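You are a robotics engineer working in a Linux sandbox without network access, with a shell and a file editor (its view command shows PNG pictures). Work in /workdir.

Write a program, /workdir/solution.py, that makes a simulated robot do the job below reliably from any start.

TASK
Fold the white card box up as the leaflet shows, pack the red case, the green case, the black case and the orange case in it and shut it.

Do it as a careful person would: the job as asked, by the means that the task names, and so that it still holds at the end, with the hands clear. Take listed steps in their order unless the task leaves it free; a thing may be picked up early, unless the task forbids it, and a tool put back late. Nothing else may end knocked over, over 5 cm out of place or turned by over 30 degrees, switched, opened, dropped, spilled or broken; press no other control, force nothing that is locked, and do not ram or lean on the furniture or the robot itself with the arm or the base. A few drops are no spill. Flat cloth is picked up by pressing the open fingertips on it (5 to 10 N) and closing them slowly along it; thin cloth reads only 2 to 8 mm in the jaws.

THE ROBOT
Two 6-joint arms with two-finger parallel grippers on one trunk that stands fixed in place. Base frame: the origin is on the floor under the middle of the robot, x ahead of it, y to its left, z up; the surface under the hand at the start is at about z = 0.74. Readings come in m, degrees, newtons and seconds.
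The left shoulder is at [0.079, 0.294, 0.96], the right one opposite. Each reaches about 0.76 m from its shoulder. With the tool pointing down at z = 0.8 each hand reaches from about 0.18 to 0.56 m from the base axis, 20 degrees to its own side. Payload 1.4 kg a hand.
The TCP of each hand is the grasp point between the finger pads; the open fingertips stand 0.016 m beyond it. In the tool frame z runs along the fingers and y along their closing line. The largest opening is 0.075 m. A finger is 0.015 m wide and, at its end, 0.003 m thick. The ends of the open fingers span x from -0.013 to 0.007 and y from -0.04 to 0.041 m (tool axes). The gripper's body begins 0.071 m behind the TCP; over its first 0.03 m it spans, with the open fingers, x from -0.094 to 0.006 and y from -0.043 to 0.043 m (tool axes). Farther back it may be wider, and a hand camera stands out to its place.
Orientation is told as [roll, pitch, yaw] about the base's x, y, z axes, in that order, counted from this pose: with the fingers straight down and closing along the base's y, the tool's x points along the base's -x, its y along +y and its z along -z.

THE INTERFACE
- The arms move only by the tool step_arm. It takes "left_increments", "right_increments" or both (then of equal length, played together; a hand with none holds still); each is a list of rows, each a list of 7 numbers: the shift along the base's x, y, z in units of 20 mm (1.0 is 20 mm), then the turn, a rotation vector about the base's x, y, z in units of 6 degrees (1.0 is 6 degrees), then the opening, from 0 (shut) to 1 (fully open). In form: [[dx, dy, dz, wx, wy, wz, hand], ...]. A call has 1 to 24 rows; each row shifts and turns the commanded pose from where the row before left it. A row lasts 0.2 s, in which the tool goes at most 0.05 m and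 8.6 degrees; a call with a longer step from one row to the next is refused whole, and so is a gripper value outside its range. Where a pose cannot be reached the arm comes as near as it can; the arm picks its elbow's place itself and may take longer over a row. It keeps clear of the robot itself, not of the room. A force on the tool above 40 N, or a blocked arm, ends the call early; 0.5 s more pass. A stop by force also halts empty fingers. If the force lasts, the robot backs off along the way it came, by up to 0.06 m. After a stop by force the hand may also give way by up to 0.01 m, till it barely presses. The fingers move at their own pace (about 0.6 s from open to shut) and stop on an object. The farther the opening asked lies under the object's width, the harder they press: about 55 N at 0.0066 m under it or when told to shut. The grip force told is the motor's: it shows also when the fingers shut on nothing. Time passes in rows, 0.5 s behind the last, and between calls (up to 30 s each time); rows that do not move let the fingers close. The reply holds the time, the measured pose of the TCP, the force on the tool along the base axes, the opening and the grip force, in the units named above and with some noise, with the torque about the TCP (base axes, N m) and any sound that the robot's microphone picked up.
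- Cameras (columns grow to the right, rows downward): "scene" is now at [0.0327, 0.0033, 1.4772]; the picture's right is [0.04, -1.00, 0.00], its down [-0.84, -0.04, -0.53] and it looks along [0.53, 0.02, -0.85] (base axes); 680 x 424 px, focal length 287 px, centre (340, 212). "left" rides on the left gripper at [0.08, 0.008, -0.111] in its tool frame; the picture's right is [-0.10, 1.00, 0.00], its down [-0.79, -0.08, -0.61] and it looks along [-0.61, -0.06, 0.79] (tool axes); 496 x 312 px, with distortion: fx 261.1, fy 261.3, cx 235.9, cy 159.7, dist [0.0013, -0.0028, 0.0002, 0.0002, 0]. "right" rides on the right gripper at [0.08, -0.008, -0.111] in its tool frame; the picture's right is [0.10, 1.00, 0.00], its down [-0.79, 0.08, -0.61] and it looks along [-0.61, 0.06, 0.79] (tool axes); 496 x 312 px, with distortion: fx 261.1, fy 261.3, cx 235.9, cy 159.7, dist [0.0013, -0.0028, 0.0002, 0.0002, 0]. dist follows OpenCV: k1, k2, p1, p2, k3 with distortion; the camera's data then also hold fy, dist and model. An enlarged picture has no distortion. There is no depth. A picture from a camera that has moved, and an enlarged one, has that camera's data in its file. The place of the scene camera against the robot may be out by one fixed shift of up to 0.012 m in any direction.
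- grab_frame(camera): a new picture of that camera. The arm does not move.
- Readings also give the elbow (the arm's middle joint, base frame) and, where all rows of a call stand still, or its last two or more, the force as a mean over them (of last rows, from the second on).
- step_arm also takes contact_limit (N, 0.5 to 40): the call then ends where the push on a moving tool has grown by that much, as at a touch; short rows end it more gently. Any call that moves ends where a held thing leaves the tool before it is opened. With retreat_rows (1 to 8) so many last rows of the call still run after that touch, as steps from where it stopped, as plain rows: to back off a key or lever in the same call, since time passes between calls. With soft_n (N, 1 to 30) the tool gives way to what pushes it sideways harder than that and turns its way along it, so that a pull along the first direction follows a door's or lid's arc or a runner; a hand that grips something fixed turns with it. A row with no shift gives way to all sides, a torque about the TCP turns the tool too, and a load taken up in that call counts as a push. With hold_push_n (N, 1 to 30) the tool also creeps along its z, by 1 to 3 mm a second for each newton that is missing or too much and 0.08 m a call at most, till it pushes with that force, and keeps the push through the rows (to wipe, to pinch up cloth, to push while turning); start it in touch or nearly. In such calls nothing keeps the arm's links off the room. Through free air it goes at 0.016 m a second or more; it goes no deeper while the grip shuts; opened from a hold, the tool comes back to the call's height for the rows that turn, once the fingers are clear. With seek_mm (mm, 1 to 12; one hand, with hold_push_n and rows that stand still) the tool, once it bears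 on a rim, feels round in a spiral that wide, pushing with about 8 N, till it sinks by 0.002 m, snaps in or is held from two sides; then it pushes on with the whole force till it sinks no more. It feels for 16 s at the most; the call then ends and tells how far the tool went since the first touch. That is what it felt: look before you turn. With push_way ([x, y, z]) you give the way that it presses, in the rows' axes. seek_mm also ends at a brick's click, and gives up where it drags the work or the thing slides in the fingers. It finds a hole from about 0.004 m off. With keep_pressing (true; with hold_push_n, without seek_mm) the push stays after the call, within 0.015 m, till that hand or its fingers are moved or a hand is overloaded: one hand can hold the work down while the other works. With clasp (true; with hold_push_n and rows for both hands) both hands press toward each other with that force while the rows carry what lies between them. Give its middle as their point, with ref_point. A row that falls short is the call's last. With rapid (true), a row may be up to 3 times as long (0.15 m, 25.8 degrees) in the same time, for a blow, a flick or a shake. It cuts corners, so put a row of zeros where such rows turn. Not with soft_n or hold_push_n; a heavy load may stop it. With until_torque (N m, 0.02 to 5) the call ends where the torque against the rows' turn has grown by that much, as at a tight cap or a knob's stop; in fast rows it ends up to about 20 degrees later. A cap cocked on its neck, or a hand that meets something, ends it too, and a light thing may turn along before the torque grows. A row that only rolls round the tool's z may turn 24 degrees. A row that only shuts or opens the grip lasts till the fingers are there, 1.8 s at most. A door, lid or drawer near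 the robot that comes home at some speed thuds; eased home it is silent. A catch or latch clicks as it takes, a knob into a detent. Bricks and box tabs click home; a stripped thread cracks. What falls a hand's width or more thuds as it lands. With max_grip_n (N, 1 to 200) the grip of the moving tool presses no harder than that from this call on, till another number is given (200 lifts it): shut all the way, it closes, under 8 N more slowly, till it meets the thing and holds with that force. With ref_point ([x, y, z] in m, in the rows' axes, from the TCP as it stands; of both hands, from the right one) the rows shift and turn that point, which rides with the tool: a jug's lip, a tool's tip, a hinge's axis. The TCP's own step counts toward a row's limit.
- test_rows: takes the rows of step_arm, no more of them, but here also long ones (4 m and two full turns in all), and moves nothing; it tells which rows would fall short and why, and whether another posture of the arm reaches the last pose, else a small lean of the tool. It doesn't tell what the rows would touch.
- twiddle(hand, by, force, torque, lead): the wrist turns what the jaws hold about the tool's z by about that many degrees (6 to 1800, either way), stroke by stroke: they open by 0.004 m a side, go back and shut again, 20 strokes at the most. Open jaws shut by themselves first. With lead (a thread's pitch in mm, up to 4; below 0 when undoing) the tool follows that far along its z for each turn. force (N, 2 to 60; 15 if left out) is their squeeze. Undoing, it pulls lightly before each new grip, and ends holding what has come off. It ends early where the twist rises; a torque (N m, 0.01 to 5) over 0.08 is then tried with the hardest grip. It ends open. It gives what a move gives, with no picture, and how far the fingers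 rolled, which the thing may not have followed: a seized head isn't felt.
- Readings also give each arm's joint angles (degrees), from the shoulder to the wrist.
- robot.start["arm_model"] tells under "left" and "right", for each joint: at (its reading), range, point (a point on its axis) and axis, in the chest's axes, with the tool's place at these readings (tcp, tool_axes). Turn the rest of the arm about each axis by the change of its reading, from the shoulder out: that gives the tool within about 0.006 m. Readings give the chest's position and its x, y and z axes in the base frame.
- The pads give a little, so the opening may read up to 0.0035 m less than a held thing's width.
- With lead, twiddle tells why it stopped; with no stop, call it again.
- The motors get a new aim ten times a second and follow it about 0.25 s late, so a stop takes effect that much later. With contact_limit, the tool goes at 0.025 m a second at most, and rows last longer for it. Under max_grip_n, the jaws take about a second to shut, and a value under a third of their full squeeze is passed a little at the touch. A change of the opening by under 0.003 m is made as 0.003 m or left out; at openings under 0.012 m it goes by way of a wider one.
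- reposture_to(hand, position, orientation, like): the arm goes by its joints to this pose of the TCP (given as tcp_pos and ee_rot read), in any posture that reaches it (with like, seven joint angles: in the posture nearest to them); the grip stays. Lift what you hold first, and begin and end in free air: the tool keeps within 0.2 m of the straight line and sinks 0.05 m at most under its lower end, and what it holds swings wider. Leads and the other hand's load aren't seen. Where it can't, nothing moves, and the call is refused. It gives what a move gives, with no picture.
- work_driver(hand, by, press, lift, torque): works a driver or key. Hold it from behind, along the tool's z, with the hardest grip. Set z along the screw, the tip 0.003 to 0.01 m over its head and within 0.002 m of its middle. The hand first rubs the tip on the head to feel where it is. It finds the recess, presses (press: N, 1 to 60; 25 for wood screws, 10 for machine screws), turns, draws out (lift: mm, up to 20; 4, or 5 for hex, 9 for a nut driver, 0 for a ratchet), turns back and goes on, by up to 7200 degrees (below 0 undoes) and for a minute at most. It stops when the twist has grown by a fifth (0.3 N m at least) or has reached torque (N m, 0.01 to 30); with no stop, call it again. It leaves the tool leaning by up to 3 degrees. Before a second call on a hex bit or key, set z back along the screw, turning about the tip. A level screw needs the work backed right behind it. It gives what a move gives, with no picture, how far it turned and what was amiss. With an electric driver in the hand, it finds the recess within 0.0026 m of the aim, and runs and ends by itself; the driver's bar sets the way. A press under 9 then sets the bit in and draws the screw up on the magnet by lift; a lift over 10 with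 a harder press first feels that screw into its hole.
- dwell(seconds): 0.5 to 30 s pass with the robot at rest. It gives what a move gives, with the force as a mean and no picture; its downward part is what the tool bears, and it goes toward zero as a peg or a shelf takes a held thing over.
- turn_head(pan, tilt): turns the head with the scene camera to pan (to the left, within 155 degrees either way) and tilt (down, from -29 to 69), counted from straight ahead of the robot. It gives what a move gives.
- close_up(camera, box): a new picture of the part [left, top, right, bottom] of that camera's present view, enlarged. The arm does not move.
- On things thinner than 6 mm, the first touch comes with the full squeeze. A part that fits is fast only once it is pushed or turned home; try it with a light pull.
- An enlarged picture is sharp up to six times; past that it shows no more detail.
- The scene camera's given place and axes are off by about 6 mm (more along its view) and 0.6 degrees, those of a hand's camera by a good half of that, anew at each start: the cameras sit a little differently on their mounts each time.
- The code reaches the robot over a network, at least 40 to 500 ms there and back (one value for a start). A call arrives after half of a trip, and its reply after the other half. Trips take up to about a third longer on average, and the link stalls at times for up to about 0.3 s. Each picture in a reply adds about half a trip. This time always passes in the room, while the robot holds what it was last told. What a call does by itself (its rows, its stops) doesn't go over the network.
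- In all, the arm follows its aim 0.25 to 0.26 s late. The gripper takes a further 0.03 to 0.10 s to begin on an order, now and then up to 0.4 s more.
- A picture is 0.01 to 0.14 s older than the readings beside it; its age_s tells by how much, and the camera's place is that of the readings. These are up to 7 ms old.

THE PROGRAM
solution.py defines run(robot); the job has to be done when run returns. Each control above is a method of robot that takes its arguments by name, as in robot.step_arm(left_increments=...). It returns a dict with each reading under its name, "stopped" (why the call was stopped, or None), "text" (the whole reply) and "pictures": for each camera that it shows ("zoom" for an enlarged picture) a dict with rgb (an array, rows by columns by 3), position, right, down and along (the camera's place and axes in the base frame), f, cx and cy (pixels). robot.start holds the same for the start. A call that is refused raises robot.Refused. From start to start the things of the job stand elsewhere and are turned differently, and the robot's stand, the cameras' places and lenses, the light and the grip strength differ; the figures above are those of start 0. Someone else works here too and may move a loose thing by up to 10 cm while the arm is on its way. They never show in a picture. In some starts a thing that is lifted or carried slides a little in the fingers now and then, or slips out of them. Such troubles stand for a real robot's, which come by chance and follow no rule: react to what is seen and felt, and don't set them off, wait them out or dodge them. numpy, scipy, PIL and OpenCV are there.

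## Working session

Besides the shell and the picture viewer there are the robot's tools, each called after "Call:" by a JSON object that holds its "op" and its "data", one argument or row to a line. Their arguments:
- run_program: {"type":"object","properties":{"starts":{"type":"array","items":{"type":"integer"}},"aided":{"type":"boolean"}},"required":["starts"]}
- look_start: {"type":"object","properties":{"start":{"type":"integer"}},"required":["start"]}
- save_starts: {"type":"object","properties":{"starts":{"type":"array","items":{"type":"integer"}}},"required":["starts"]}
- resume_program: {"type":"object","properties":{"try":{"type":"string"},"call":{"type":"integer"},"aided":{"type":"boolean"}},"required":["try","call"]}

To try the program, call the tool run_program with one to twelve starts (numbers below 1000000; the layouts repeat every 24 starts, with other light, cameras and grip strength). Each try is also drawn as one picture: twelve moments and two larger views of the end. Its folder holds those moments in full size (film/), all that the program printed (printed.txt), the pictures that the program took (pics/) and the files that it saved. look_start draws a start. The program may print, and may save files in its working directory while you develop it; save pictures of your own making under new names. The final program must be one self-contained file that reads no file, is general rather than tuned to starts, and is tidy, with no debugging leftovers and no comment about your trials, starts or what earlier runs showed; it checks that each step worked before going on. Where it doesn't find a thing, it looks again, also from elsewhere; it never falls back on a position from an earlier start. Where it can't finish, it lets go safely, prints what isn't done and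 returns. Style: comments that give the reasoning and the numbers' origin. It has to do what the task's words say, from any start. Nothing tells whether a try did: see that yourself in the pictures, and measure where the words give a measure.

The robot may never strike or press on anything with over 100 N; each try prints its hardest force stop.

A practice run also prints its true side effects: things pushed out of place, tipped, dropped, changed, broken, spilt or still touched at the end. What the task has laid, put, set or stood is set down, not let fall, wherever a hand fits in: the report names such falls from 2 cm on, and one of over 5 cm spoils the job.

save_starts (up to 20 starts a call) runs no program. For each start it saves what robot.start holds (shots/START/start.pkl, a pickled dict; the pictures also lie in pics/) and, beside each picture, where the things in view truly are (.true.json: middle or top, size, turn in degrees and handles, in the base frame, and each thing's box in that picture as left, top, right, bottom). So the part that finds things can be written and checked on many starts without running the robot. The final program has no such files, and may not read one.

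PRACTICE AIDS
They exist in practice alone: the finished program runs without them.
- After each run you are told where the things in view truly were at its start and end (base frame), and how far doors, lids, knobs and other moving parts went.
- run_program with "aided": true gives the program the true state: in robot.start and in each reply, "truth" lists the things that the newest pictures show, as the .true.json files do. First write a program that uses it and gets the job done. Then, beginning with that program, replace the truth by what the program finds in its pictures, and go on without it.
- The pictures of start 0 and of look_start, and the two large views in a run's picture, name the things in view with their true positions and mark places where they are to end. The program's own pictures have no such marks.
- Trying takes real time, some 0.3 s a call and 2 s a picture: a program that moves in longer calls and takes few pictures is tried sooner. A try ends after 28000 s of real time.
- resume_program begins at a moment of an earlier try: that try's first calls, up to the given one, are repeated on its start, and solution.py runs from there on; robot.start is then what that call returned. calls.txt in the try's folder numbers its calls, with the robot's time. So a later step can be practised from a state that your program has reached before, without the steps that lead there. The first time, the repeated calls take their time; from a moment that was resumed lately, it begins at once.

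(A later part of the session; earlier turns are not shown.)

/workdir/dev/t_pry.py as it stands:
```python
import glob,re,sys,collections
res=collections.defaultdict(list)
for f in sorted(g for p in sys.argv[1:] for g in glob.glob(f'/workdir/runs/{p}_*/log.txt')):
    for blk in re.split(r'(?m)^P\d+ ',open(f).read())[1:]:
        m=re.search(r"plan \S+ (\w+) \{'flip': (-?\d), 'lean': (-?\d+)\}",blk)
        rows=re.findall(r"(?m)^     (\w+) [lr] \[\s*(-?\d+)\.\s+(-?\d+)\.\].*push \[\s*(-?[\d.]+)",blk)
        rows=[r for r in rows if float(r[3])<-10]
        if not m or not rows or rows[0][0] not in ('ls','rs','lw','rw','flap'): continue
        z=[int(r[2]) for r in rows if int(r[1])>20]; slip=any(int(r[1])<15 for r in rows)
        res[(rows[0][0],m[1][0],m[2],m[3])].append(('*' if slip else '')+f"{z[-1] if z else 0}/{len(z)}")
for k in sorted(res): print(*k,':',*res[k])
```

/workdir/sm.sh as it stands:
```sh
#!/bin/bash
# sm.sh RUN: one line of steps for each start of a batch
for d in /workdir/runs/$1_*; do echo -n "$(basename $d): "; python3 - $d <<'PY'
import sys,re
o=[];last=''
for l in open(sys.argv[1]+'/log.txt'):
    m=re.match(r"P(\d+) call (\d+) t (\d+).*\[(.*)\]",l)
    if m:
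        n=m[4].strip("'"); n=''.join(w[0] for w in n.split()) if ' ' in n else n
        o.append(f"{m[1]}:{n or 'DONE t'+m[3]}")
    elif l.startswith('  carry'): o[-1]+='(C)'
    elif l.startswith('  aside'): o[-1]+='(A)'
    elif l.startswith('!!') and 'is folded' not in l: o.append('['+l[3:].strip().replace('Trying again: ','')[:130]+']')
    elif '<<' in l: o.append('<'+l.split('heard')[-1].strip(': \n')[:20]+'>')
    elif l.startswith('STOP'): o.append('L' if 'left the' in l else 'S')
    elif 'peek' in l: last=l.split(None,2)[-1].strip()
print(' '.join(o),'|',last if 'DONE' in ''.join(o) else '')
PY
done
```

Call:
{"op": "run_program", "data": {
  "starts": [2,4,5,8,10,11,12,13,14,15],
  "aided": true
}}

```text
start 2: the program ran to its end; ended at 1296 s after 865 calls; force stops 0; side effects: none; picture: runs/110_start2/film.png
truly, at the start (base frame, m): white card box middle [0.483, -0.074, 0.741], turned 39.0 degrees; red case middle [0.587, 0.096, 0.749], turned -85.0 degrees; white card box inside top [0.482, -0.073, 0.743], turned 39.0 degrees; green case middle [0.735, 0.075, 0.749], turned 168.0 degrees; black case middle [0.44, -0.269, 0.749], turned 146.0 degrees; orange case middle [0.333, -0.302, 0.749], turned -1.0 degrees; white card box left front ear middle [0.453, -0.208, 0.741], turned to -0.0 degrees (shut 90.0, open 0.0); slim brass core middle [0.39, -0.38, 0.751], turned -90.0 degrees; white card box left side middle [0.399, -0.142, 0.741], turned to 0.0 degrees (shut 90.0, open 0.0); stout brass core middle [0.39, -0.44, 0.751], turned -90.0 degrees; yellow mould half middle [0.48, -0.41, 0.748], turned -90.0 degrees; white card box left back ear middle [0.347, -0.077, 0.741], turned to 0.0 degrees (shut 90.0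, open 0.0); white card box front wall middle [0.535, -0.139, 0.741], turned to -0.0 degrees (shut 90.0, open 0.0); white card box wall top middle [0.551, -0.158, 0.741], turned to -0.0 degrees (shut 90.0, open 0.0); white card box inner wall middle [0.566, -0.177, 0.741], turned to 0.0 degrees (shut 90.0, open 0.0); bush block middle [0.57, -0.41, 0.75], turned -90.0 degrees
truly, at the end (base frame, m): white card box middle [0.44, 0.022, 0.741], turned 0.0 degrees; red case middle [0.47, 0.046, 0.752], turned -90.0 degrees; white card box inside top [0.44, 0.024, 0.743], turned 0.0 degrees; green case middle [0.471, -0.002, 0.752], turned 89.0 degrees; black case middle [0.412, 0.0, 0.752], turned -179.0 degrees; slim brass core middle [0.39, -0.38, 0.751], turned -90.0 degrees; stout brass core middle [0.39, -0.44, 0.751], turned -90.0 degrees; pressure plate middle [0.375, -0.55, 0.744], turned -90.0 degrees; yellow mould half middle [0.48, -0.41, 0.748], turned -90.0 degrees; mould clamp middle [0.51, -0.55, 0.776], turned -90.0 degrees; brass sprue bush middle [0.57, -0.41, 0.762], turned -90.0 degrees; thumb nut middle [0.39, -0.665, 0.747], turned -90.0 degrees; bush block middle [0.57, -0.41, 0.75], turned -90.0 degrees; white card box left back ear middle [0.378, 0.081, 0.763], turned to 89.4 degrees (shut 90.0, open 0.0); white card box back wall middle [0.44, 0.085, 0.763], turned to 87.3 degrees (shut 90.0, open 0.0); thumb nut middle [0.39, -0.73, 0.747], turned -90.0 degrees
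truly, parts that move: white card box left front ear turns from 90 (shut) to 0 (open) degrees: -0 at the start, -0.5 to 157 on the way, 89.5 at the end; white card box left side turns from 90 (shut) to 0 (open) degrees: 0 at the start, 0 to 134.4 on the way, 89.5 at the end; white card box left back ear turns from 90 (shut) to 0 (open) degrees: 0 at the start, -0.5 to 172 on the way, 89.4 at the end; white card box front wall turns from 90 (shut) to 0 (open) degrees: -0 at the start, -0 to 90.6 on the way, 89.3 at the end; white card box wall top turns from 90 (shut) to 0 (open) degrees: -0 at the start, -0 to 93.6 on the way, 92.9 at the end; white card box inner wall turns from 90 (shut) to 0 (open) degrees: 0 at the start, 0 to 108.9 on the way, 86.1 at the end; white card box lid flap turns from 90 (shut) to 0 (open) degrees: 0 at the start, 0 to 109.2 on the way, 83.5 at the end; white card box right lid wing turns from 90 (shut) to 0 (open) degrees: 0 at the start, 0 to 172 on the way, 93 at the end
Trying again: the green case has been moved
The box is folded, packed and shut.

start 4: the program ran to its end; ended at 1380 s after 793 calls; force stops 0; side effects: none; picture: runs/110_start4/film.png
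truly, at the start (base frame, m): white card box middle [0.44, -0.077, 0.741], turned -63.0 degrees; red case middle [0.349, 0.073, 0.749], turned -159.0 degrees; white card box inside top [0.442, -0.077, 0.743], turned -63.0 degrees; green case middle [0.417, 0.125, 0.749], turned 104.0 degrees; black case middle [0.444, -0.27, 0.749], turned 17.0 degrees; orange case middle [0.523, -0.335, 0.749], turned -118.0 degrees; white card box left side middle [0.391, 0.019, 0.741], turned to 0.0 degrees (shut 90.0, open 0.0); white card box left front ear middle [0.315, -0.02, 0.741], turned to -0.0 degrees (shut 90.0, open 0.0); white card box right front ear middle [0.414, -0.212, 0.741], turned to -0.0 degrees (shut 90.0, open 0.0); white card box left back ear middle [0.465, 0.056, 0.741], turned to 0.0 degrees (shut 90.0, open 0.0); white card box inner wall middle [0.322, -0.138, 0.741], turned to 0.0 degrees (shut 90.0, open 0.0); white card box wall top middle [0.344, -0.126, 0.741], turned to -0.0 degrees (shut 90.0, open 0.0); white card box front wall middle [0.366, -0.115, 0.741], turned to -0.0 degrees (shut 90.0, open 0.0); white card box right side middle [0.49, -0.174, 0.741], turned to 0.0 degrees (shut 90.0, open 0.0); slim brass core middle [0.39, -0.38, 0.751], turned -90.0 degrees; white card box left lid wing middle [0.542, 0.084, 0.741], turned to 0.0 degrees (shut 90.0, open 0.0)
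truly, at the end (base frame, m): white card box middle [0.441, 0.018, 0.741], turned -5.0 degrees; red case middle [0.412, 0.045, 0.752], turned 175.0 degrees; white card box inside top [0.441, 0.019, 0.743], turned -5.0 degrees; green case middle [0.472, 0.038, 0.752], turned 85.0 degrees; slim brass core middle [0.39, -0.38, 0.751], turned -90.0 degrees; stout brass core middle [0.39, -0.44, 0.751], turned -90.0 degrees; pressure plate middle [0.375, -0.55, 0.744], turned -90.0 degrees; yellow mould half middle [0.48, -0.41, 0.748], turned -90.0 degrees; mould clamp middle [0.51, -0.55, 0.776], turned -90.0 degrees; brass sprue bush middle [0.57, -0.41, 0.762], turned -90.0 degrees; thumb nut middle [0.39, -0.665, 0.747], turned -90.0 degrees; bush block middle [0.57, -0.41, 0.75], turned -90.0 degrees; white card box left back ear middle [0.384, 0.082, 0.763], turned to 89.3 degrees (shut 90.0, open 0.0); thumb nut middle [0.39, -0.73, 0.747], turned -90.0 degrees; white card box back wall middle [0.446, 0.08, 0.763], turned to 87.3 degrees (shut 90.0, open 0.0); pink mould half middle [0.48, -0.695, 0.748], turned -90.0 degrees
truly, parts that move: white card box left side turns from 90 (shut) to 0 (open) degrees: 0 at the start, 0 to 134.2 on the way, 89.7 at the end; white card box left front ear turns from 90 (shut) to 0 (open) degrees: -0 at the start, -0.2 to 142.8 on the way, 89.5 at the end; white card box right front ear turns from 90 (shut) to 0 (open) degrees: -0 at the start, -0.2 to 140.5 on the way, 89.5 at the end; white card box left back ear turns from 90 (shut) to 0 (open) degrees: 0 at the start, -0.2 to 172 on the way, 89.3 at the end; white card box inner wall turns from 90 (shut) to 0 (open) degrees: 0 at the start, 0 to 108.8 on the way, 85.2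 at the end; white card box wall top turns from 90 (shut) to 0 (open) degrees: -0 at the start, -0 to 97.8 on the way, 93.9 at the end; white card box front wall turns from 90 (shut) to 0 (open) degrees: -0 at the start, -0 to 90.7 on the way, 89.3 at the end; white card box right side turns from 90 (shut) to 0 (open) degrees: 0 at the start, 0 to 134.2 on the way, 89.7 at the end
Trying again: a move was cut short: right hand out of reach, approached as far as the arm can: row 1 (row 1: the arm would meet the other arm; short by 0.014 m and 2.0 degrees)
The box is folded, packed and shut.

start 5: the program ran to its end; ended at 1359 s after 881 calls; force stops 0; side effects: none; picture: runs/110_start5/film.png
truly, at the start (base frame, m): white card box middle [0.405, 0.007, 0.741], turned -101.0 degrees; red case middle [0.381, 0.198, 0.749], turned -165.0 degrees; white card box inside top [0.407, 0.006, 0.743], turned -101.0 degrees; green case middle [0.512, 0.246, 0.749], turned -146.0 degrees; black case middle [0.454, -0.258, 0.749], turned -124.0 degrees; orange case middle [0.418, -0.162, 0.749], turned 21.0 degrees; white card box left front ear middle [0.341, 0.128, 0.741], turned to -0.0 degrees (shut 90.0, open 0.0); white card box right side middle [0.385, -0.1, 0.741], turned to 0.0 degrees (shut 90.0, open 0.0); white card box left side middle [0.425, 0.113, 0.741], turned to 0.0 degrees (shut 90.0, open 0.0); white card box right front ear middle [0.302, -0.084, 0.741], turned to -0.0 degrees (shut 90.0, open 0.0); white card box right back ear middle [0.467, -0.115, 0.741], turned to 0.0 degrees (shut 90.0, open 0.0); slim brass core middle [0.34, -0.33, 0.751], turned -90.0 degrees; white card box front wall middle [0.323, 0.022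, 0.741], turned to -0.0 degrees (shut 90.0, open 0.0); white card box wall top middle [0.299, 0.026, 0.741], turned to -0.0 degrees (shut 90.0, open 0.0); white card box inner wall middle [0.275, 0.031, 0.741], turned to 0.0 degrees (shut 90.0, open 0.0); white card box left back ear middle [0.506, 0.098, 0.741], turned to 0.0 degrees (shut 90.0, open 0.0)
truly, at the end (base frame, m): white card box middle [0.38, 0.014, 0.741], turned -13.0 degrees; red case middle [0.356, 0.047, 0.752], turned 167.0 degrees; white card box inside top [0.381, 0.016, 0.743], turned -13.0 degrees; green case middle [0.412, 0.035, 0.752], turned 167.0 degrees; stout brass core middle [0.34, -0.39, 0.751], turned -90.0 degrees; slim brass core middle [0.34, -0.33, 0.751], turned -90.0 degrees; pressure plate middle [0.325, -0.5, 0.744], turned -90.0 degrees; yellow mould half middle [0.43, -0.36, 0.748], turned -90.0 degrees; mould clamp middle [0.46, -0.5, 0.776], turned -90.0 degrees; thumb nut middle [0.34, -0.615, 0.747], turned -90.0 degrees; brass sprue bush middle [0.52, -0.36, 0.762], turned -90.0 degrees; bush block middle [0.52, -0.36, 0.75], turned -90.0 degrees; thumb nut middle [0.34, -0.68, 0.747], turned -90.0 degrees; pink mould half middle [0.43, -0.645, 0.748], turned -90.0 degrees; white card box left back ear middle [0.333, 0.085, 0.763], turned to 89.3 degrees (shut 90.0, open 0.0); white card box back wall middle [0.395, 0.075, 0.763], turned to 86.8 degrees (shut 90.0, open 0.0)
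truly, parts that move: white card box left front ear turns from 90 (shut) to 0 (open) degrees: -0 at the start, -0.6 to 143.5 on the way, 90.6 at the end; white card box right side turns from 90 (shut) to 0 (open) degrees: 0 at the start, 0 to 134.1 on the way, 89.7 at the end; white card box left side turns from 90 (shut) to 0 (open) degrees: 0 at the start, 0 to 134.5 on the way, 89.7 at the end; white card box right front ear turns from 90 (shut) to 0 (open) degrees: -0 at the start, -0 to 135.5 on the way, 89.5 at the end; white card box right back ear turns from 90 (shut) to 0 (open) degrees: 0 at the start, 0 to 172 on the way, 89.3 at the end; white card box front wall turns from 90 (shut) to 0 (open) degrees: -0 at the start, -0 to 90.7 on the way, 89.3 at the end; white card box wall top turns from 90 (shut) to 0 (open) degrees: -0 at the start, -0 to 97.8 on the way, 93.9 at the end; white card box inner wall turns from 90 (shut) to 0 (open) degrees: 0 at the start, 0 to 108.8 on the way, 85.2 at the end
Trying again: a move was cut short: right hand out of reach, approached as far as the arm can: row 1 (row 1: the arm would meet the other arm; short by 0.014 m and 2.0 degrees)
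Trying again: a move was cut short: right hand out of reach, approached as far as the arm can: row 1 (row 1: the arm would meet the other arm; short by 0.016 m and 3.0 degrees)
Trying again: a move was cut short: right hand out of reach, approached as far as the arm can: row 1 (row 1: the arm would meet the other arm; short by 0.016 m and 3.0 degrees)
Trying again: the finger slipped off the flap
The box is folded, packed and shut.

start 8: the program ran to its end; ended at 1507 s after 867 calls; force stops 0; side effects: none; picture: runs/110_start8/film.png
truly, at the start (base frame, m): white card box middle [0.383, 0.071, 0.741], turned -93.0 degrees; red case middle [0.432, 0.297, 0.749], turned 67.0 degrees; white card box inside top [0.384, 0.071, 0.743], turned -93.0 degrees; green case middle [0.444, 0.22, 0.749], turned 71.0 degrees; black case middle [0.492, -0.145, 0.749], turned 139.0 degrees; orange case middle [0.415, -0.168, 0.749], turned 15.0 degrees; white card box left side middle [0.388, 0.179, 0.741], turned to 0.0 degrees (shut 90.0, open 0.0); white card box right front ear middle [0.292, -0.032, 0.741], turned to -0.0 degrees (shut 90.0, open 0.0); white card box right side middle [0.377, -0.037, 0.741], turned to 0.0 degrees (shut 90.0, open 0.0); white card box left front ear middle [0.303, 0.184, 0.741], turned to -0.0 degrees (shut 90.0, open 0.0); white card box left back ear middle [0.47, 0.175, 0.741], turned to 0.0 degrees (shut 90.0, open 0.0); white card box right back ear middle [0.46, -0.04, 0.741], turned to 0.0 degrees (shut 90.0, open 0.0); white card box front wall middle [0.299, 0.076, 0.741], turned to -0.0 degrees (shut 90.0, open 0.0); white card box wall top middle [0.274, 0.077, 0.741], turned to -0.0 degrees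 (shut 90.0, open 0.0); white card box inner wall middle [0.25, 0.078, 0.741], turned to 0.0 degrees (shut 90.0, open 0.0); slim brass core middle [0.34, -0.28, 0.751], turned -90.0 degrees
truly, at the end (base frame, m): white card box middle [0.371, 0.01, 0.741], turned -1.0 degrees; red case middle [0.4, 0.036, 0.752], turned -1.0 degrees; white card box inside top [0.371, 0.011, 0.743], turned -1.0 degrees; green case middle [0.342, 0.035, 0.752], turned 89.0 degrees; black case middle [0.401, -0.005, 0.752], turned 179.0 degrees; stout brass core middle [0.34, -0.34, 0.751], turned -90.0 degrees; pressure plate middle [0.325, -0.45, 0.744], turned -90.0 degrees; slim brass core middle [0.34, -0.28, 0.751], turned -90.0 degrees; thumb nut middle [0.34, -0.565, 0.747], turned -90.0 degrees; yellow mould half middle [0.43, -0.31, 0.748], turned -90.0 degrees; mould clamp middle [0.46, -0.45, 0.776], turned -90.0 degrees; thumb nut middle [0.34, -0.63, 0.747], turned -90.0 degrees; brass sprue bush middle [0.52, -0.31, 0.762], turned -90.0 degrees; pink mould half middle [0.43, -0.595, 0.748], turned -90.0 degrees; bush block middle [0.52, -0.31, 0.75], turned -90.0 degrees; white card box left back ear middle [0.31, 0.069, 0.763], turned to 89.4 degrees (shut 90.0, open 0.0)
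truly, parts that move: white card box left side turns from 90 (shut) to 0 (open) degrees: 0 at the start, 0 to 133 on the way, 89.7 at the end; white card box right front ear turns from 90 (shut) to 0 (open) degrees: -0 at the start, -0.5 to 136.7 on the way, 89.5 at the end; white card box right side turns from 90 (shut) to 0 (open) degrees: 0 at the start, 0 to 134.4 on the way, 89.7 at the end; white card box left front ear turns from 90 (shut) to 0 (open) degrees: -0 at the start, -0 to 136.6 on the way, 89.5 at the end; white card box left back ear turns from 90 (shut) to 0 (open) degrees: 0 at the start, 0 to 172 on the way, 89.4 at the end; white card box right back ear turns from 90 (shut) to 0 (open) degrees: 0 at the start, -0.5 to 172 on the way, 89.4 at the end; white card box front wall turns from 90 (shut) to 0 (open) degrees: -0 at the start, -0 to 90.6 on the way, 89.3 at the end; white card box wall top turns from 90 (shut) to 0 (open) degrees: -0 at the start, -0 to 97.8 on the way, 93.8 at the end
Trying again: the finger slipped off the left wing
The box is folded, packed and shut.

start 10: the program ran to its end; ended at 22 s after 19 calls; force stops 0; side effects: none; picture: runs/110_start10/film.png
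truly, at the start (base frame, m): white card box middle [0.478, 0.107, 0.741], turned -90.0 degrees; red case middle [0.612, 0.307, 0.749], turned -174.0 degrees; white card box inside top [0.48, 0.107, 0.743], turned -90.0 degrees; green case middle [0.484, 0.32, 0.749], turned 71.0 degrees; black case middle [0.453, -0.168, 0.749], turned -104.0 degrees; orange case middle [0.638, -0.156, 0.749], turned -28.0 degrees; white card box right front ear middle [0.393, -0.001, 0.741], turned to -0.0 degrees (shut 90.0, open 0.0); white card box inner wall middle [0.346, 0.107, 0.741], turned to 0.0 degrees (shut 90.0, open 0.0); white card box wall top middle [0.37, 0.107, 0.741], turned to -0.0 degrees (shut 90.0, open 0.0); white card box front wall middle [0.395, 0.107, 0.741], turned to -0.0 degrees (shut 90.0, open 0.0); white card box right side middle [0.479, -0.001, 0.741], turned to 0.0 degrees (shut 90.0, open 0.0); white card box left front ear middle [0.393, 0.215, 0.741], turned to -0.0 degrees (shut 90.0, open 0.0); slim brass core middle [0.44, -0.28, 0.751], turned -90.0 degrees; white card box right back ear middle [0.561, -0.001, 0.741], turned to 0.0 degrees (shut 90.0, open 0.0); white card box back wall middle [0.562, 0.107, 0.741], turned to -0.0 degrees (shut 90.0, open 0.0); white card box left side middle [0.478, 0.215, 0.741], turned to 0.0 degrees (shut 90.0, open 0.0)
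truly, at the end (base frame, m): white card box middle [0.478, 0.107, 0.741], turned -90.0 degrees; red case middle [0.612, 0.307, 0.749], turned -174.0 degrees; white card box inside top [0.48, 0.107, 0.743], turned -90.0 degrees; green case middle [0.484, 0.32, 0.749], turned 71.0 degrees; black case middle [0.453, -0.168, 0.749], turned -104.0 degrees; orange case middle [0.638, -0.156, 0.749], turned -28.0 degrees; pressure plate middle [0.425, -0.45, 0.744], turned -90.0 degrees; stout brass core middle [0.44, -0.34, 0.751], turned -90.0 degrees; slim brass core middle [0.44, -0.28, 0.751], turned -90.0 degrees; white card box left front ear middle [0.393, 0.215, 0.741], turned to -0.0 degrees (shut 90.0, open 0.0); thumb nut middle [0.44, -0.565, 0.747], turned -90.0 degrees; yellow mould half middle [0.53, -0.31, 0.748], turned -90.0 degrees; white card box left side middle [0.478, 0.215, 0.741], turned to 0.0 degrees (shut 90.0, open 0.0); thumb nut middle [0.44, -0.63, 0.747], turned -90.0 degrees; mould clamp middle [0.56, -0.45, 0.776], turned -90.0 degrees; white card box inner wall middle [0.346, 0.107, 0.741], turned to 0.0 degrees (shut 90.0, open 0.0)
truly, parts that move: white card box right front ear turns from 90 (shut) to 0 (open) degrees: -0 at the start, -0 to -0 on the way, -0 at the end; white card box inner wall turns from 90 (shut) to 0 (open) degrees: 0 at the start, 0 to 0 on the way, 0 at the end; white card box wall top turns from 90 (shut) to 0 (open) degrees: -0 at the start, -0 to -0 on the way, -0 at the end; white card box front wall turns from 90 (shut) to 0 (open) degrees: -0 at the start, -0 to -0 on the way, -0 at the end; white card box right side turns from 90 (shut) to 0 (open) degrees: 0 at the start, 0 to 0 on the way, 0 at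 the end; white card box left front ear turns from 90 (shut) to 0 (open) degrees: -0 at the start, -0 to -0 on the way, -0 at the end; white card box right back ear turns from 90 (shut) to 0 (open) degrees: 0 at the start, 0 to 0 on the way, 0 at the end; white card box back wall turns from 90 (shut) to 0 (open) degrees: -0 at the start, -0 to -0 on the way, -0 at the end
Giving up: the box is not to be seen. Not done: left side, right side, left front ear, right front ear, left back ear, right back ear, wall top, front wall, right wing, left wing, flap, red, green, black, orange, lid.

start 11: the program ran to its end; ended at 1196 s after 767 calls; force stops 0; side effects: none; picture: runs/110_start11/film.png
truly, at the start (base frame, m): white card box middle [0.408, -0.022, 0.741], turned -95.0 degrees; red case middle [0.374, 0.252, 0.749], turned 41.0 degrees; white card box inside top [0.41, -0.022, 0.743], turned -95.0 degrees; green case middle [0.328, 0.166, 0.749], turned -9.0 degrees; black case middle [0.371, -0.205, 0.749], turned 134.0 degrees; orange case middle [0.516, -0.233, 0.749], turned -113.0 degrees; white card box left front ear middle [0.332, 0.093, 0.741], turned to -0.0 degrees (shut 90.0, open 0.0); white card box left side middle [0.417, 0.086, 0.741], turned to 0.0 degrees (shut 90.0, open 0.0); white card box wall top middle [0.3, -0.013, 0.741], turned to -0.0 degrees (shut 90.0, open 0.0); white card box right front ear middle [0.315, -0.123, 0.741], turned to -0.0 degrees (shut 90.0, open 0.0); white card box front wall middle [0.325, -0.015, 0.741], turned to -0.0 degrees (shut 90.0, open 0.0); white card box inner wall middle [0.276, -0.011, 0.741], turned to 0.0 degrees (shut 90.0, open 0.0); white card box right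 side middle [0.4, -0.13, 0.741], turned to 0.0 degrees (shut 90.0, open 0.0); white card box left back ear middle [0.499, 0.079, 0.741], turned to 0.0 degrees (shut 90.0, open 0.0); slim brass core middle [0.34, -0.33, 0.751], turned -90.0 degrees; white card box back wall middle [0.491, -0.028, 0.741], turned to -0.0 degrees (shut 90.0, open 0.0)
truly, at the end (base frame, m): white card box middle [0.378, 0.017, 0.741], turned -1.0 degrees; red case middle [0.348, 0.044, 0.752], turned -1.0 degrees; white card box inside top [0.378, 0.019, 0.743], turned -1.0 degrees; green case middle [0.407, 0.042, 0.752], turned -1.0 degrees; stout brass core middle [0.34, -0.39, 0.751], turned -90.0 degrees; slim brass core middle [0.34, -0.33, 0.751], turned -90.0 degrees; pressure plate middle [0.325, -0.5, 0.744], turned -90.0 degrees; yellow mould half middle [0.43, -0.36, 0.748], turned -90.0 degrees; mould clamp middle [0.46, -0.5, 0.776], turned -90.0 degrees; thumb nut middle [0.34, -0.615, 0.747], turned -90.0 degrees; brass sprue bush middle [0.52, -0.36, 0.762], turned -90.0 degrees; bush block middle [0.52, -0.36, 0.75], turned -90.0 degrees; thumb nut middle [0.34, -0.68, 0.747], turned -90.0 degrees; pink mould half middle [0.43, -0.645, 0.748], turned -90.0 degrees; white card box left back ear middle [0.316, 0.077, 0.763], turned to 89.3 degrees (shut 90.0, open 0.0); white card box back wall middle [0.378, 0.08, 0.763], turned to 87.3 degrees (shut 90.0, open 0.0)
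truly, parts that move: white card box left front ear turns from 90 (shut) to 0 (open) degrees: -0 at the start, -0.3 to 142.8 on the way, 89.5 at the end; white card box left side turns from 90 (shut) to 0 (open) degrees: 0 at the start, 0 to 134.3 on the way, 89.7 at the end; white card box wall top turns from 90 (shut) to 0 (open) degrees: -0 at the start, -0 to 97.8 on the way, 93.7 at the end; white card box right front ear turns from 90 (shut) to 0 (open) degrees: -0 at the start, -0.4 to 137.8 on the way, 89.5 at the end; white card box front wall turns from 90 (shut) to 0 (open) degrees: -0 at the start, -0 to 90.6 on the way, 89.3 at the end; white card box inner wall turns from 90 (shut) to 0 (open) degrees: 0 at the start, 0 to 108.9 on the way, 85.3 at the end; white card box right side turns from 90 (shut) to 0 (open) degrees: 0 at the start, 0 to 134.3 on the way, 89.7 at the end; white card box left back ear turns from 90 (shut) to 0 (open) degrees: 0 at the start, -0.3 to 172 on the way, 89.3 at the end
Trying again: the finger slipped off the left wing
The box is folded, packed and shut.

start 12: the program ran to its end; ended at 1385 s after 841 calls; force stops 0; side effects: none; picture: runs/110_start12/film.png
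truly, at the start (base frame, m): white card box middle [0.396, 0.11, 0.741], turned -106.0 degrees; red case middle [0.34, 0.422, 0.749], turned 156.0 degrees; white card box inside top [0.398, 0.11, 0.743], turned -106.0 degrees; green case middle [0.551, 0.263, 0.749], turned -169.0 degrees; black case middle [0.567, -0.113, 0.749], turned 18.0 degrees; orange case middle [0.271, -0.05, 0.749], turned -61.0 degrees; pressure plate middle [0.325, -0.4, 0.744], turned -90.0 degrees; thumb nut middle [0.34, -0.515, 0.747], turned -90.0 degrees; mould clamp middle [0.46, -0.4, 0.776], turned -90.0 degrees; pink mould half middle [0.43, -0.545, 0.748], turned -90.0 degrees; white card box left front ear middle [0.344, 0.238, 0.741], turned to -0.0 degrees (shut 90.0, open 0.0); stout brass core middle [0.34, -0.29, 0.751], turned -90.0 degrees; thumb nut middle [0.34, -0.58, 0.747], turned -90.0 degrees; white card box inner wall middle [0.269, 0.147, 0.741], turned to 0.0 degrees (shut 90.0, open 0.0); white card box wall top middle [0.292, 0.141, 0.741], turned to -0.0 degrees (shut 90.0, open 0.0); white card box front wall middle [0.316, 0.134, 0.741], turned to -0.0 degrees (shut 90.0, open 0.0)
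truly, at the end (base frame, m): white card box middle [0.376, 0.016, 0.741], turned -1.0 degrees; red case middle [0.347, 0.045, 0.752], turned 89.0 degrees; white card box inside top [0.376, 0.017, 0.743], turned -1.0 degrees; green case middle [0.406, 0.043, 0.752], turned 178.0 degrees; black case middle [0.346, 0.001, 0.752], turned 88.0 degrees; orange case middle [0.406, -0.008, 0.752], turned -91.0 degrees; pressure plate middle [0.325, -0.4, 0.744], turned -90.0 degrees; stout brass core middle [0.34, -0.29, 0.751], turned -90.0 degrees; thumb nut middle [0.34, -0.515, 0.747], turned -90.0 degrees; slim brass core middle [0.34, -0.23, 0.751], turned -90.0 degrees; mould clamp middle [0.46, -0.4, 0.776], turned -90.0 degrees; thumb nut middle [0.34, -0.58, 0.747], turned -90.0 degrees; yellow mould half middle [0.43, -0.26, 0.748], turned -90.0 degrees; pink mould half middle [0.43, -0.545, 0.748], turned -90.0 degrees; brass sprue bush middle [0.52, -0.26, 0.762], turned -90.0 degrees; bush block middle [0.52, -0.26, 0.75], turned -90.0 degrees
truly, parts that move: white card box left front ear turns from 90 (shut) to 0 (open) degrees: -0 at the start, -0 to 147.9 on the way, 89.5 at the end; white card box inner wall turns from 90 (shut) to 0 (open) degrees: 0 at the start, 0 to 108.8 on the way, 85.1 at the end; white card box wall top turns from 90 (shut) to 0 (open) degrees: -0 at the start, -0 to 98 on the way, 94 at the end; white card box front wall turns from 90 (shut) to 0 (open) degrees: -0 at the start, -0 to 90.6 on the way, 89.3 at the end; white card box left side turns from 90 (shut) to 0 (open) degrees: 0 at the start, 0 to 127.4 on the way, 89.7 at the end; white card box back wall turns from 90 (shut) to 0 (open) degrees: -0 at the start,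 -0.7 to 90.6 on the way, 87.3 at the end; white card box right side turns from 90 (shut) to 0 (open) degrees: 0 at the start, 0 to 133.3 on the way, 89.7 at the end; white card box right front ear turns from 90 (shut) to 0 (open) degrees: -0 at the start, -0 to 145.6 on the way, 89.5 at the end
Trying again: the black case has been moved
Trying again: a move was cut short: right hand out of reach, approached as far as the arm can: row 1 (row 1: the arm would meet the other arm; short by 0.015 m and 3.0 degrees)
The box is folded, packed and shut.

start 13: the program ran to its end; ended at 1215 s after 810 calls; force stops 0; side effects: none; picture: runs/110_start13/film.png
truly, at the start (base frame, m): white card box middle [0.343, -0.139, 0.741], turned -124.0 degrees; red case middle [0.527, 0.135, 0.749], turned 175.0 degrees; white card box inside top [0.345, -0.14, 0.743], turned -124.0 degrees; green case middle [0.552, -0.001, 0.749], turned 69.0 degrees; black case middle [0.275, -0.356, 0.749], turned 38.0 degrees; orange case middle [0.372, -0.361, 0.749], turned 104.0 degrees; white card box right side middle [0.283, -0.229, 0.741], turned to 0.0 degrees (shut 90.0, open 0.0); white card box right back ear middle [0.351, -0.275, 0.741], turned to 0.0 degrees (shut 90.0, open 0.0); white card box right front ear middle [0.212, -0.181, 0.741], turned to -0.0 degrees (shut 90.0, open 0.0); slim brass core middle [0.29, -0.43, 0.751], turned -90.0 degrees; white card box right lid wing middle [0.424, -0.312, 0.741], turned to 0.0 degrees (shut 90.0, open 0.0); white card box back wall middle [0.412, -0.186, 0.741], turned to -0.0 degrees (shut 90.0, open 0.0); white card box front wall middle [0.274, -0.092, 0.741], turned to -0.0 degrees (shut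 90.0, open 0.0); stout brass core middle [0.29, -0.49, 0.751], turned -90.0 degrees; white card box wall top middle [0.254, -0.079, 0.741], turned to -0.0 degrees (shut 90.0, open 0.0); yellow mould half middle [0.38, -0.46, 0.748], turned -90.0 degrees
truly, at the end (base frame, m): white card box middle [0.361, 0.017, 0.741], turned -1.0 degrees; red case middle [0.393, 0.04, 0.752], turned 179.0 degrees; white card box inside top [0.361, 0.018, 0.743], turned -1.0 degrees; green case middle [0.332, 0.041, 0.752], turned 89.0 degrees; slim brass core middle [0.29, -0.43, 0.751], turned -90.0 degrees; stout brass core middle [0.29, -0.49, 0.751], turned -90.0 degrees; yellow mould half middle [0.38, -0.46, 0.748], turned -90.0 degrees; brass sprue bush middle [0.47, -0.46, 0.762], turned -90.0 degrees; pressure plate middle [0.275, -0.6, 0.744], turned -90.0 degrees; bush block middle [0.47, -0.46, 0.75], turned -90.0 degrees; mould clamp middle [0.41, -0.6, 0.776], turned -90.0 degrees; white card box left back ear middle [0.3, 0.076, 0.763], turned to 89.3 degrees (shut 90.0, open 0.0); white card box back wall middle [0.362, 0.079, 0.763], turned to 87.3 degrees (shut 90.0, open 0.0); white card box right back ear middle [0.424, 0.074, 0.763], turned to 89.3 degrees (shut 90.0, open 0.0); white card box wall top middle [0.36, -0.042, 0.784], turned to 93.9 degrees (shut 90.0, open 0.0); white card box front wall middle [0.36, -0.045, 0.763], turned to 89.3 degrees (shut 90.0, open 0.0)
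truly, parts that move: white card box right side turns from 90 (shut) to 0 (open) degrees: 0 at the start, 0 to 134.4 on the way, 89.7 at the end; white card box right back ear turns from 90 (shut) to 0 (open) degrees: 0 at the start, -0.4 to 172 on the way, 89.3 at the end; white card box right front ear turns from 90 (shut) to 0 (open) degrees: -0 at the start, -0.4 to 143.6 on the way, 89.5 at the end; white card box right lid wing turns from 90 (shut) to 0 (open) degrees: 0 at the start, 0 to 172 on the way, 93.2 at the end; white card box back wall turns from 90 (shut) to 0 (open) degrees: -0 at the start, -0.8 to 90.6 on the way, 87.3 at the end; white card box front wall turns from 90 (shut) to 0 (open) degrees: -0 at the start, -0 to 90.9 on the way, 89.3 at the end; white card box wall top turns from 90 (shut) to 0 (open) degrees: -0 at the start, -0 to 97.7 on the way, 93.9 at the end; white card box left front ear turns from 90 (shut) to 0 (open) degrees: -0 at the start, -0 to 159.3 on the way, 89.5 at the end
Trying again: a move was cut short: stopped in row 8 (left hand): the arm was blocked; the commanded pose is now the measured one
Trying again: a move was cut short: stopped in row 19 (left hand): the arm was blocked; the commanded pose is now the measured one
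The box is folded, packed and shut.

start 14: the program ran to its end; ended at 1192 s after 826 calls; force stops 0; side effects: none; picture: runs/110_start14/film.png
truly, at the start (base frame, m): white card box middle [0.404, 0.157, 0.741], turned 114.0 degrees; red case middle [0.339, 0.374, 0.749], turned 70.0 degrees; white card box inside top [0.403, 0.156, 0.743], turned 114.0 degrees; green case middle [0.487, 0.369, 0.749], turned 7.0 degrees; black case middle [0.381, -0.07, 0.749], turned -28.0 degrees; orange case middle [0.301, -0.119, 0.749], turned -68.0 degrees; white card box left lid wing middle [0.295, 0.0, 0.741], turned to 0.0 degrees (shut 90.0, open 0.0); white card box left back ear middle [0.374, 0.024, 0.741], turned to 0.0 degrees (shut 90.0, open 0.0); white card box lid middle [0.257, 0.09, 0.741], turned to -0.0 degrees (shut 90.0, open 0.0); white card box lid flap middle [0.19, 0.06, 0.741], turned to 0.0 degrees (shut 90.0, open 0.0); white card box right back ear middle [0.285, 0.221, 0.741], turned to 0.0 degrees (shut 90.0, open 0.0); white card box right side middle [0.36, 0.255, 0.741], turned to 0.0 degrees (shut 90.0, open 0.0); white card box back wall middle [0.329, 0.122, 0.741], turned to -0.0 degrees (shut 90.0, open 0.0); white card box right lid wing middle [0.215, 0.178, 0.741], turned to 0.0 degrees (shut 90.0, open 0.0); white card box left side middle [0.449, 0.058, 0.741], turned to 0.0 degrees (shut 90.0, open 0.0); white card box right front ear middle [0.438, 0.29, 0.741], turned to -0.0 degrees (shut 90.0, open 0.0)
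truly, at the end (base frame, m): white card box middle [0.363, 0.018, 0.741], turned 1.0 degrees; red case middle [0.333, 0.047, 0.752], turned 0.0 degrees; white card box inside top [0.363, 0.019, 0.743], turned 1.0 degrees; green case middle [0.393, 0.049, 0.752], turned 3.0 degrees; black case middle [0.392, 0.003, 0.752], turned -90.0 degrees; orange case middle [0.333, 0.0, 0.752], turned -91.0 degrees; stout brass core middle [0.29, -0.34, 0.751], turned -90.0 degrees; pressure plate middle [0.275, -0.45, 0.744], turned -90.0 degrees; slim brass core middle [0.29, -0.28, 0.751], turned -90.0 degrees; yellow mould half middle [0.38, -0.31, 0.748], turned -90.0 degrees; mould clamp middle [0.41, -0.45, 0.776], turned -90.0 degrees; thumb nut middle [0.29, -0.565, 0.747], turned -90.0 degrees; brass sprue bush middle [0.47, -0.31, 0.762], turned -90.0 degrees; bush block middle [0.47, -0.31, 0.75], turned -90.0 degrees; pink mould half middle [0.38, -0.595, 0.748], turned -90.0 degrees; thumb nut middle [0.29, -0.63, 0.747], turned -90.0 degrees
truly, parts that move: white card box left lid wing turns from 90 (shut) to 0 (open) degrees: 0 at the start, 0 to 172 on the way, 90.6 at the end; white card box left back ear turns from 90 (shut) to 0 (open) degrees: 0 at the start, 0 to 172 on the way, 89.3 at the end; white card box lid turns from 90 (shut) to 0 (open) degrees: -0 at the start, -0 to 96 on the way, 95.9 at the end; white card box lid flap turns from 90 (shut) to 0 (open) degrees: 0 at the start, 0 to 126 on the way, 83.5 at the end; white card box right back ear turns from 90 (shut) to 0 (open) degrees: 0 at the start, -0.2 to 172 on the way, 89.3 at the end; white card box right side turns from 90 (shut) to 0 (open) degrees: 0 at the start, 0 to 134.2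 on the way, 89.7 at the end; white card box back wall turns from 90 (shut) to 0 (open) degrees: -0 at the start, -0.5 to 90.6 on the way, 87.3 at the end; white card box right lid wing turns from 90 (shut) to 0 (open) degrees: 0 at the start, 0 to 172 on the way, 90.9 at the end
Trying again: the finger slipped off the left wing
The box is folded, packed and shut.

start 15: the program ran to its end; ended at 1372 s after 775 calls; force stops 0; side effects: none; picture: runs/110_start15/film.png
truly, at the start (base frame, m): white card box middle [0.45, 0.127, 0.741], turned -101.0 degrees; red case middle [0.357, 0.331, 0.749], turned -26.0 degrees; white card box inside top [0.452, 0.127, 0.743], turned -101.0 degrees; green case middle [0.627, 0.314, 0.749], turned 124.0 degrees; black case middle [0.319, -0.034, 0.749], turned 34.0 degrees; orange case middle [0.668, -0.112, 0.749], turned -118.0 degrees; white card box left front ear middle [0.387, 0.249, 0.741], turned to -0.0 degrees (shut 90.0, open 0.0); white card box right front ear middle [0.346, 0.037, 0.741], turned to -0.0 degrees (shut 90.0, open 0.0); white card box inner wall middle [0.32, 0.152, 0.741], turned to 0.0 degrees (shut 90.0, open 0.0); white card box wall top middle [0.344, 0.147, 0.741], turned to -0.0 degrees (shut 90.0, open 0.0); white card box front wall middle [0.368, 0.143, 0.741], turned to -0.0 degrees (shut 90.0, open 0.0); white card box left side middle [0.47, 0.233, 0.741], turned to 0.0 degrees (shut 90.0, open 0.0); white card box right side middle [0.43, 0.021, 0.741], turned to 0.0 degrees (shut 90.0, open 0.0); slim brass core middle [0.39, -0.23, 0.751], turned -90.0 degrees; white card box right back ear middle [0.511, 0.005, 0.741], turned to 0.0 degrees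 (shut 90.0, open 0.0); stout brass core middle [0.39, -0.29, 0.751], turned -90.0 degrees
truly, at the end (base frame, m): white card box middle [0.42, 0.026, 0.741], turned -2.0 degrees; red case middle [0.39, 0.056, 0.752], turned -91.0 degrees; white card box inside top [0.42, 0.027, 0.743], turned -2.0 degrees; green case middle [0.448, -0.004, 0.752], turned -2.0 degrees; black case middle [0.313, -0.224, 0.749], turned 89.0 degrees; orange case middle [0.668, -0.112, 0.749], turned -118.0 degrees; pressure plate middle [0.375, -0.4, 0.744], turned -90.0 degrees; stout brass core middle [0.39, -0.29, 0.751], turned -90.0 degrees; thumb nut middle [0.39, -0.515, 0.747], turned -90.0 degrees; slim brass core middle [0.39, -0.23, 0.751], turned -90.0 degrees; white card box lid flap middle [0.427, 0.253, 0.756], turned to 56.5 degrees (shut 90.0, open 0.0); white card box left lid wing middle [0.345, 0.192, 0.757], turned to 94.2 degrees (shut 90.0, open 0.0); thumb nut middle [0.39, -0.58, 0.747], turned -90.0 degrees; mould clamp middle [0.51, -0.4, 0.776], turned -90.0 degrees; yellow mould half middle [0.48, -0.26, 0.748], turned -90.0 degrees; pink mould half middle [0.48, -0.545, 0.748], turned -90.0 degrees
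truly, parts that move: white card box left front ear turns from 90 (shut) to 0 (open) degrees: -0 at the start, -0 to 140 on the way, 89.5 at the end; white card box right front ear turns from 90 (shut) to 0 (open) degrees: -0 at the start, -0 to 145 on the way, 89.5 at the end; white card box inner wall turns from 90 (shut) to 0 (open) degrees: 0 at the start, 0 to 109 on the way, 94.8 at the end; white card box wall top turns from 90 (shut) to 0 (open) degrees: -0 at the start, -0 to 95.7 on the way, 84.2 at the end; white card box front wall turns from 90 (shut) to 0 (open) degrees: -0 at the start, -0 to 90.3 on the way, 89.3 at the end; white card box left side turns from 90 (shut) to 0 (open) degrees: 0 at the start, 0 to 133 on the way, 88.8 at the end; white card box right side turns from 90 (shut) to 0 (open) degrees: 0 at the start, 0 to 133.1 on the way, 88.7 at the end; white card box right back ear turns from 90 (shut) to 0 (open) degrees: 0 at the start, 0 to 172 on the way, 91.4 at the end
Trying again: the green case has been moved
Trying again: the green case has been moved
Trying again: the green case has been moved
Trying again: the green case has been moved
Trying again: the green case has been moved
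Trying again: the green case has been moved
Trying again: the green case has been moved
Giving up: more tries bring no progress. Not done: green, black, orange, lid.
```

```bash
cd /workdir && ./sm.sh 110; python3 dev/t_pry.py 110
```

```text
110_start10: [Giving up: the box is not to be seen. Not done: left side, right side, left front ear, right front ear, left back ear, right back ] | 
110_start11: 1:ls 2:rs(A) 3:rs 4:lfe 5:rfe 6:lbe 7:rbe 8:wt(A) 9:wt(A) 10:wt(C) 11:wt 12:fw <click, click> 13:rw 14:lw [the finger slipped off the left wing] 15:lw S S S 16:flap 17:red 18:green 19:black 20:orange 21:lid 22:DONE t1195 | fw=89 wt=94 iw=85 bw=88 lid=96 flap=84 lfe=90 lbe=90 rfe=90 rbe=90
110_start12: 1:ls 2:rs(A) [the black case has been moved] 3:rs(A) 4:rs(A) 5:rs(C) 6:rs 7:lfe 8:rfe 9:lbe 10:rbe 11:wt(A) 12:wt(C) 13:wt 14:fw(C) 15:fw <click, click> 16:rw 17:lw S S S S S [a move was cut short: right hand out of reach, approached as far as the arm can: row 1 (row 1: the arm would meet the other arm; s] 18:lw 19:flap 20:red 21:green 22:black 23:orange 24:lid(C) 25:lid 26:DONE t1385 | fw=89 wt=94 iw=85 bw=87 lid=96 flap=84 lfe=90 lbe=90 rfe=90 rbe=90
110_start13: 1:ls 2:rs(A) 3:rs(A) 4:rs(C) 5:rs 6:lfe 7:rfe 8:lbe 9:rbe 10:wt(C) 11:wt 12:fw S [a move was cut short: stopped in row 8 (left hand): the arm was blocked; the commanded pose is now the measured one] 13:tabs 14:tabs <click, click> 15:rw S [a move was cut short: stopped in row 19 (left hand): the arm was blocked; the commanded pose is now the measured one] 16:lw(C) 17:lw 18:flap 19:red 20:green 21:black 22:orange 23:lid(C) 24:lid 25:DONE t1214 | fw=89 wt=94 iw=85 bw=87 lid=96 flap=83 lfe=90 lbe=89 rfe=90 rbe=89
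110_start14: 1:ls 2:rs(A) 3:rs(A) 4:rs(C) 5:rs 6:lfe 7:rfe 8:lbe 9:rbe 10:wt(C) 11:wt 12:fw S <click, click> 13:rw 14:lw [the finger slipped off the left wing] 15:lw 16:flap 17:red 18:green 19:black 20:black 21:orange 22:lid 23:DONE t1192 | fw=89 wt=94 iw=85 bw=87 lid=96 flap=84 lfe=90 lbe=89 rfe=90 rbe=89
110_start15: 1:ls 2:rs(A) 3:rs(C) 4:rs 5:lfe 6:rfe 7:lbe 8:rbe 9:wt(C) 10:wt 11:fw <click, click> 12:rw 13:lw 14:flap 15:red 16:green 17:green [the green case has been moved] 18:green [the green case has been moved] 19:green [the green case has been moved] 20:green [the green case has been moved] 21:green [the green case has been moved] 22:green [the green case has been moved] 23:green [the green case has been moved] 24:green [Giving up: more tries bring no progress. Not done: green, black, orange, lid.] | 
110_start2: 1:ls 2:rs(A) 3:rs(C) 4:rs 5:lfe 6:rfe 7:lbe 8:rbe 9:wt(C) 10:wt 11:fw <click, click> 12:rw S S 13:lw(C) 14:lw 15:lw 16:flap 17:red 18:green 19:green 20:green 21:green 22:green [the green case has been moved] 23:green 24:black 25:orange 26:lid 27:DONE t1296 | fw=89 wt=93 iw=86 bw=87 lid=96 flap=84 lfe=90 lbe=90 rfe=90 rbe=90
110_start4: 1:ls(A) 2:ls 3:rs(A) 4:rs(C) 5:rs 6:lfe 7:rfe 8:lbe 9:rbe 10:wt(C) 11:wt 12:fw <click, click> 13:rw 14:lw S S S [a move was cut short: right hand out of reach, approached as far as the arm can: row 1 (row 1: the arm would meet the other arm; s] 15:lw 16:lw 17:flap 18:red 19:green 20:black 21:orange 22:lid 23:DONE t1379 | fw=89 wt=94 iw=85 bw=87 lid=96 flap=83 lfe=90 lbe=89 lw=92 rbe=89
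110_start5: 1:ls 2:rs 3:lfe 4:rfe 5:lbe 6:rbe 7:wt(A) 8:wt(A) 9:wt(C) 10:wt 11:fw <click, click> 12:rw 13:lw S S S S [a move was cut short: right hand out of reach, approached as far as the arm can: row 1 (row 1: the arm would meet the other arm; s] 14:lw S S S S S S [a move was cut short: right hand out of reach, approached as far as the arm can: row 1 (row 1: the arm would meet the other arm; s] 15:lw S S S S S [a move was cut short: right hand out of reach, approached as far as the arm can: row 1 (row 1: the arm would meet the other arm; s] 16:lw 17:flap 18:flap [the finger slipped off the flap] 19:red 20:green 21:black 22:orange 23:lid(C) 24:lid 25:DONE t1358 | fw=89 wt=94 iw=85 bw=88 lid=95 flap=84 lbe=90 lw=92 rbe=90 rw=92
110_start8: 1:ls 2:rs(A) 3:rs(A) 4:rs(C) 5:rs 6:lfe 7:rfe 8:lbe 9:rbe 10:wt(A) 11:wt(A) 12:wt(C) 13:wt 14:fw <click, click> 15:rw 16:lw [the finger slipped off the left wing] 17:lw 18:lw 19:flap 20:red 21:green 22:black 23:orange 24:lid 25:DONE t1506 | fw=89 wt=94 iw=85 bw=88 lid=96 flap=84 lfe=90 lbe=90 rfe=90 rbe=90
flap l 1 0 : 18/11 16/14 16/11 15/11 16/15 16/14 15/14 25/13 *0/0 16/12
ls l -1 0 : 19/20
ls l 1 0 : 21/17 24/15 20/15 20/13 19/16
ls l 1 12 : 21/17
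ls r -1 0 : 19/18
ls r -1 24 : 19/19
lw l -1 12 : 15/15
lw l -1 24 : 11/26
lw l 1 0 : 13/21 15/19 11/24 13/21 14/17 17/22
lw r 1 24 : *10/18 10/21 1/4 *10/19 1/2 8/19 8/19 3/12 *11/22 12/21
rs l 1 0 : 19/19 22/17
rs r -1 0 : 19/14 21/17 22/16 19/15 22/19 21/16 23/19
rw l -1 0 : 19/14 19/13 16/13 15/14 14/12 15/10 18/13 15/14
rw l 1 12 : 17/12
```

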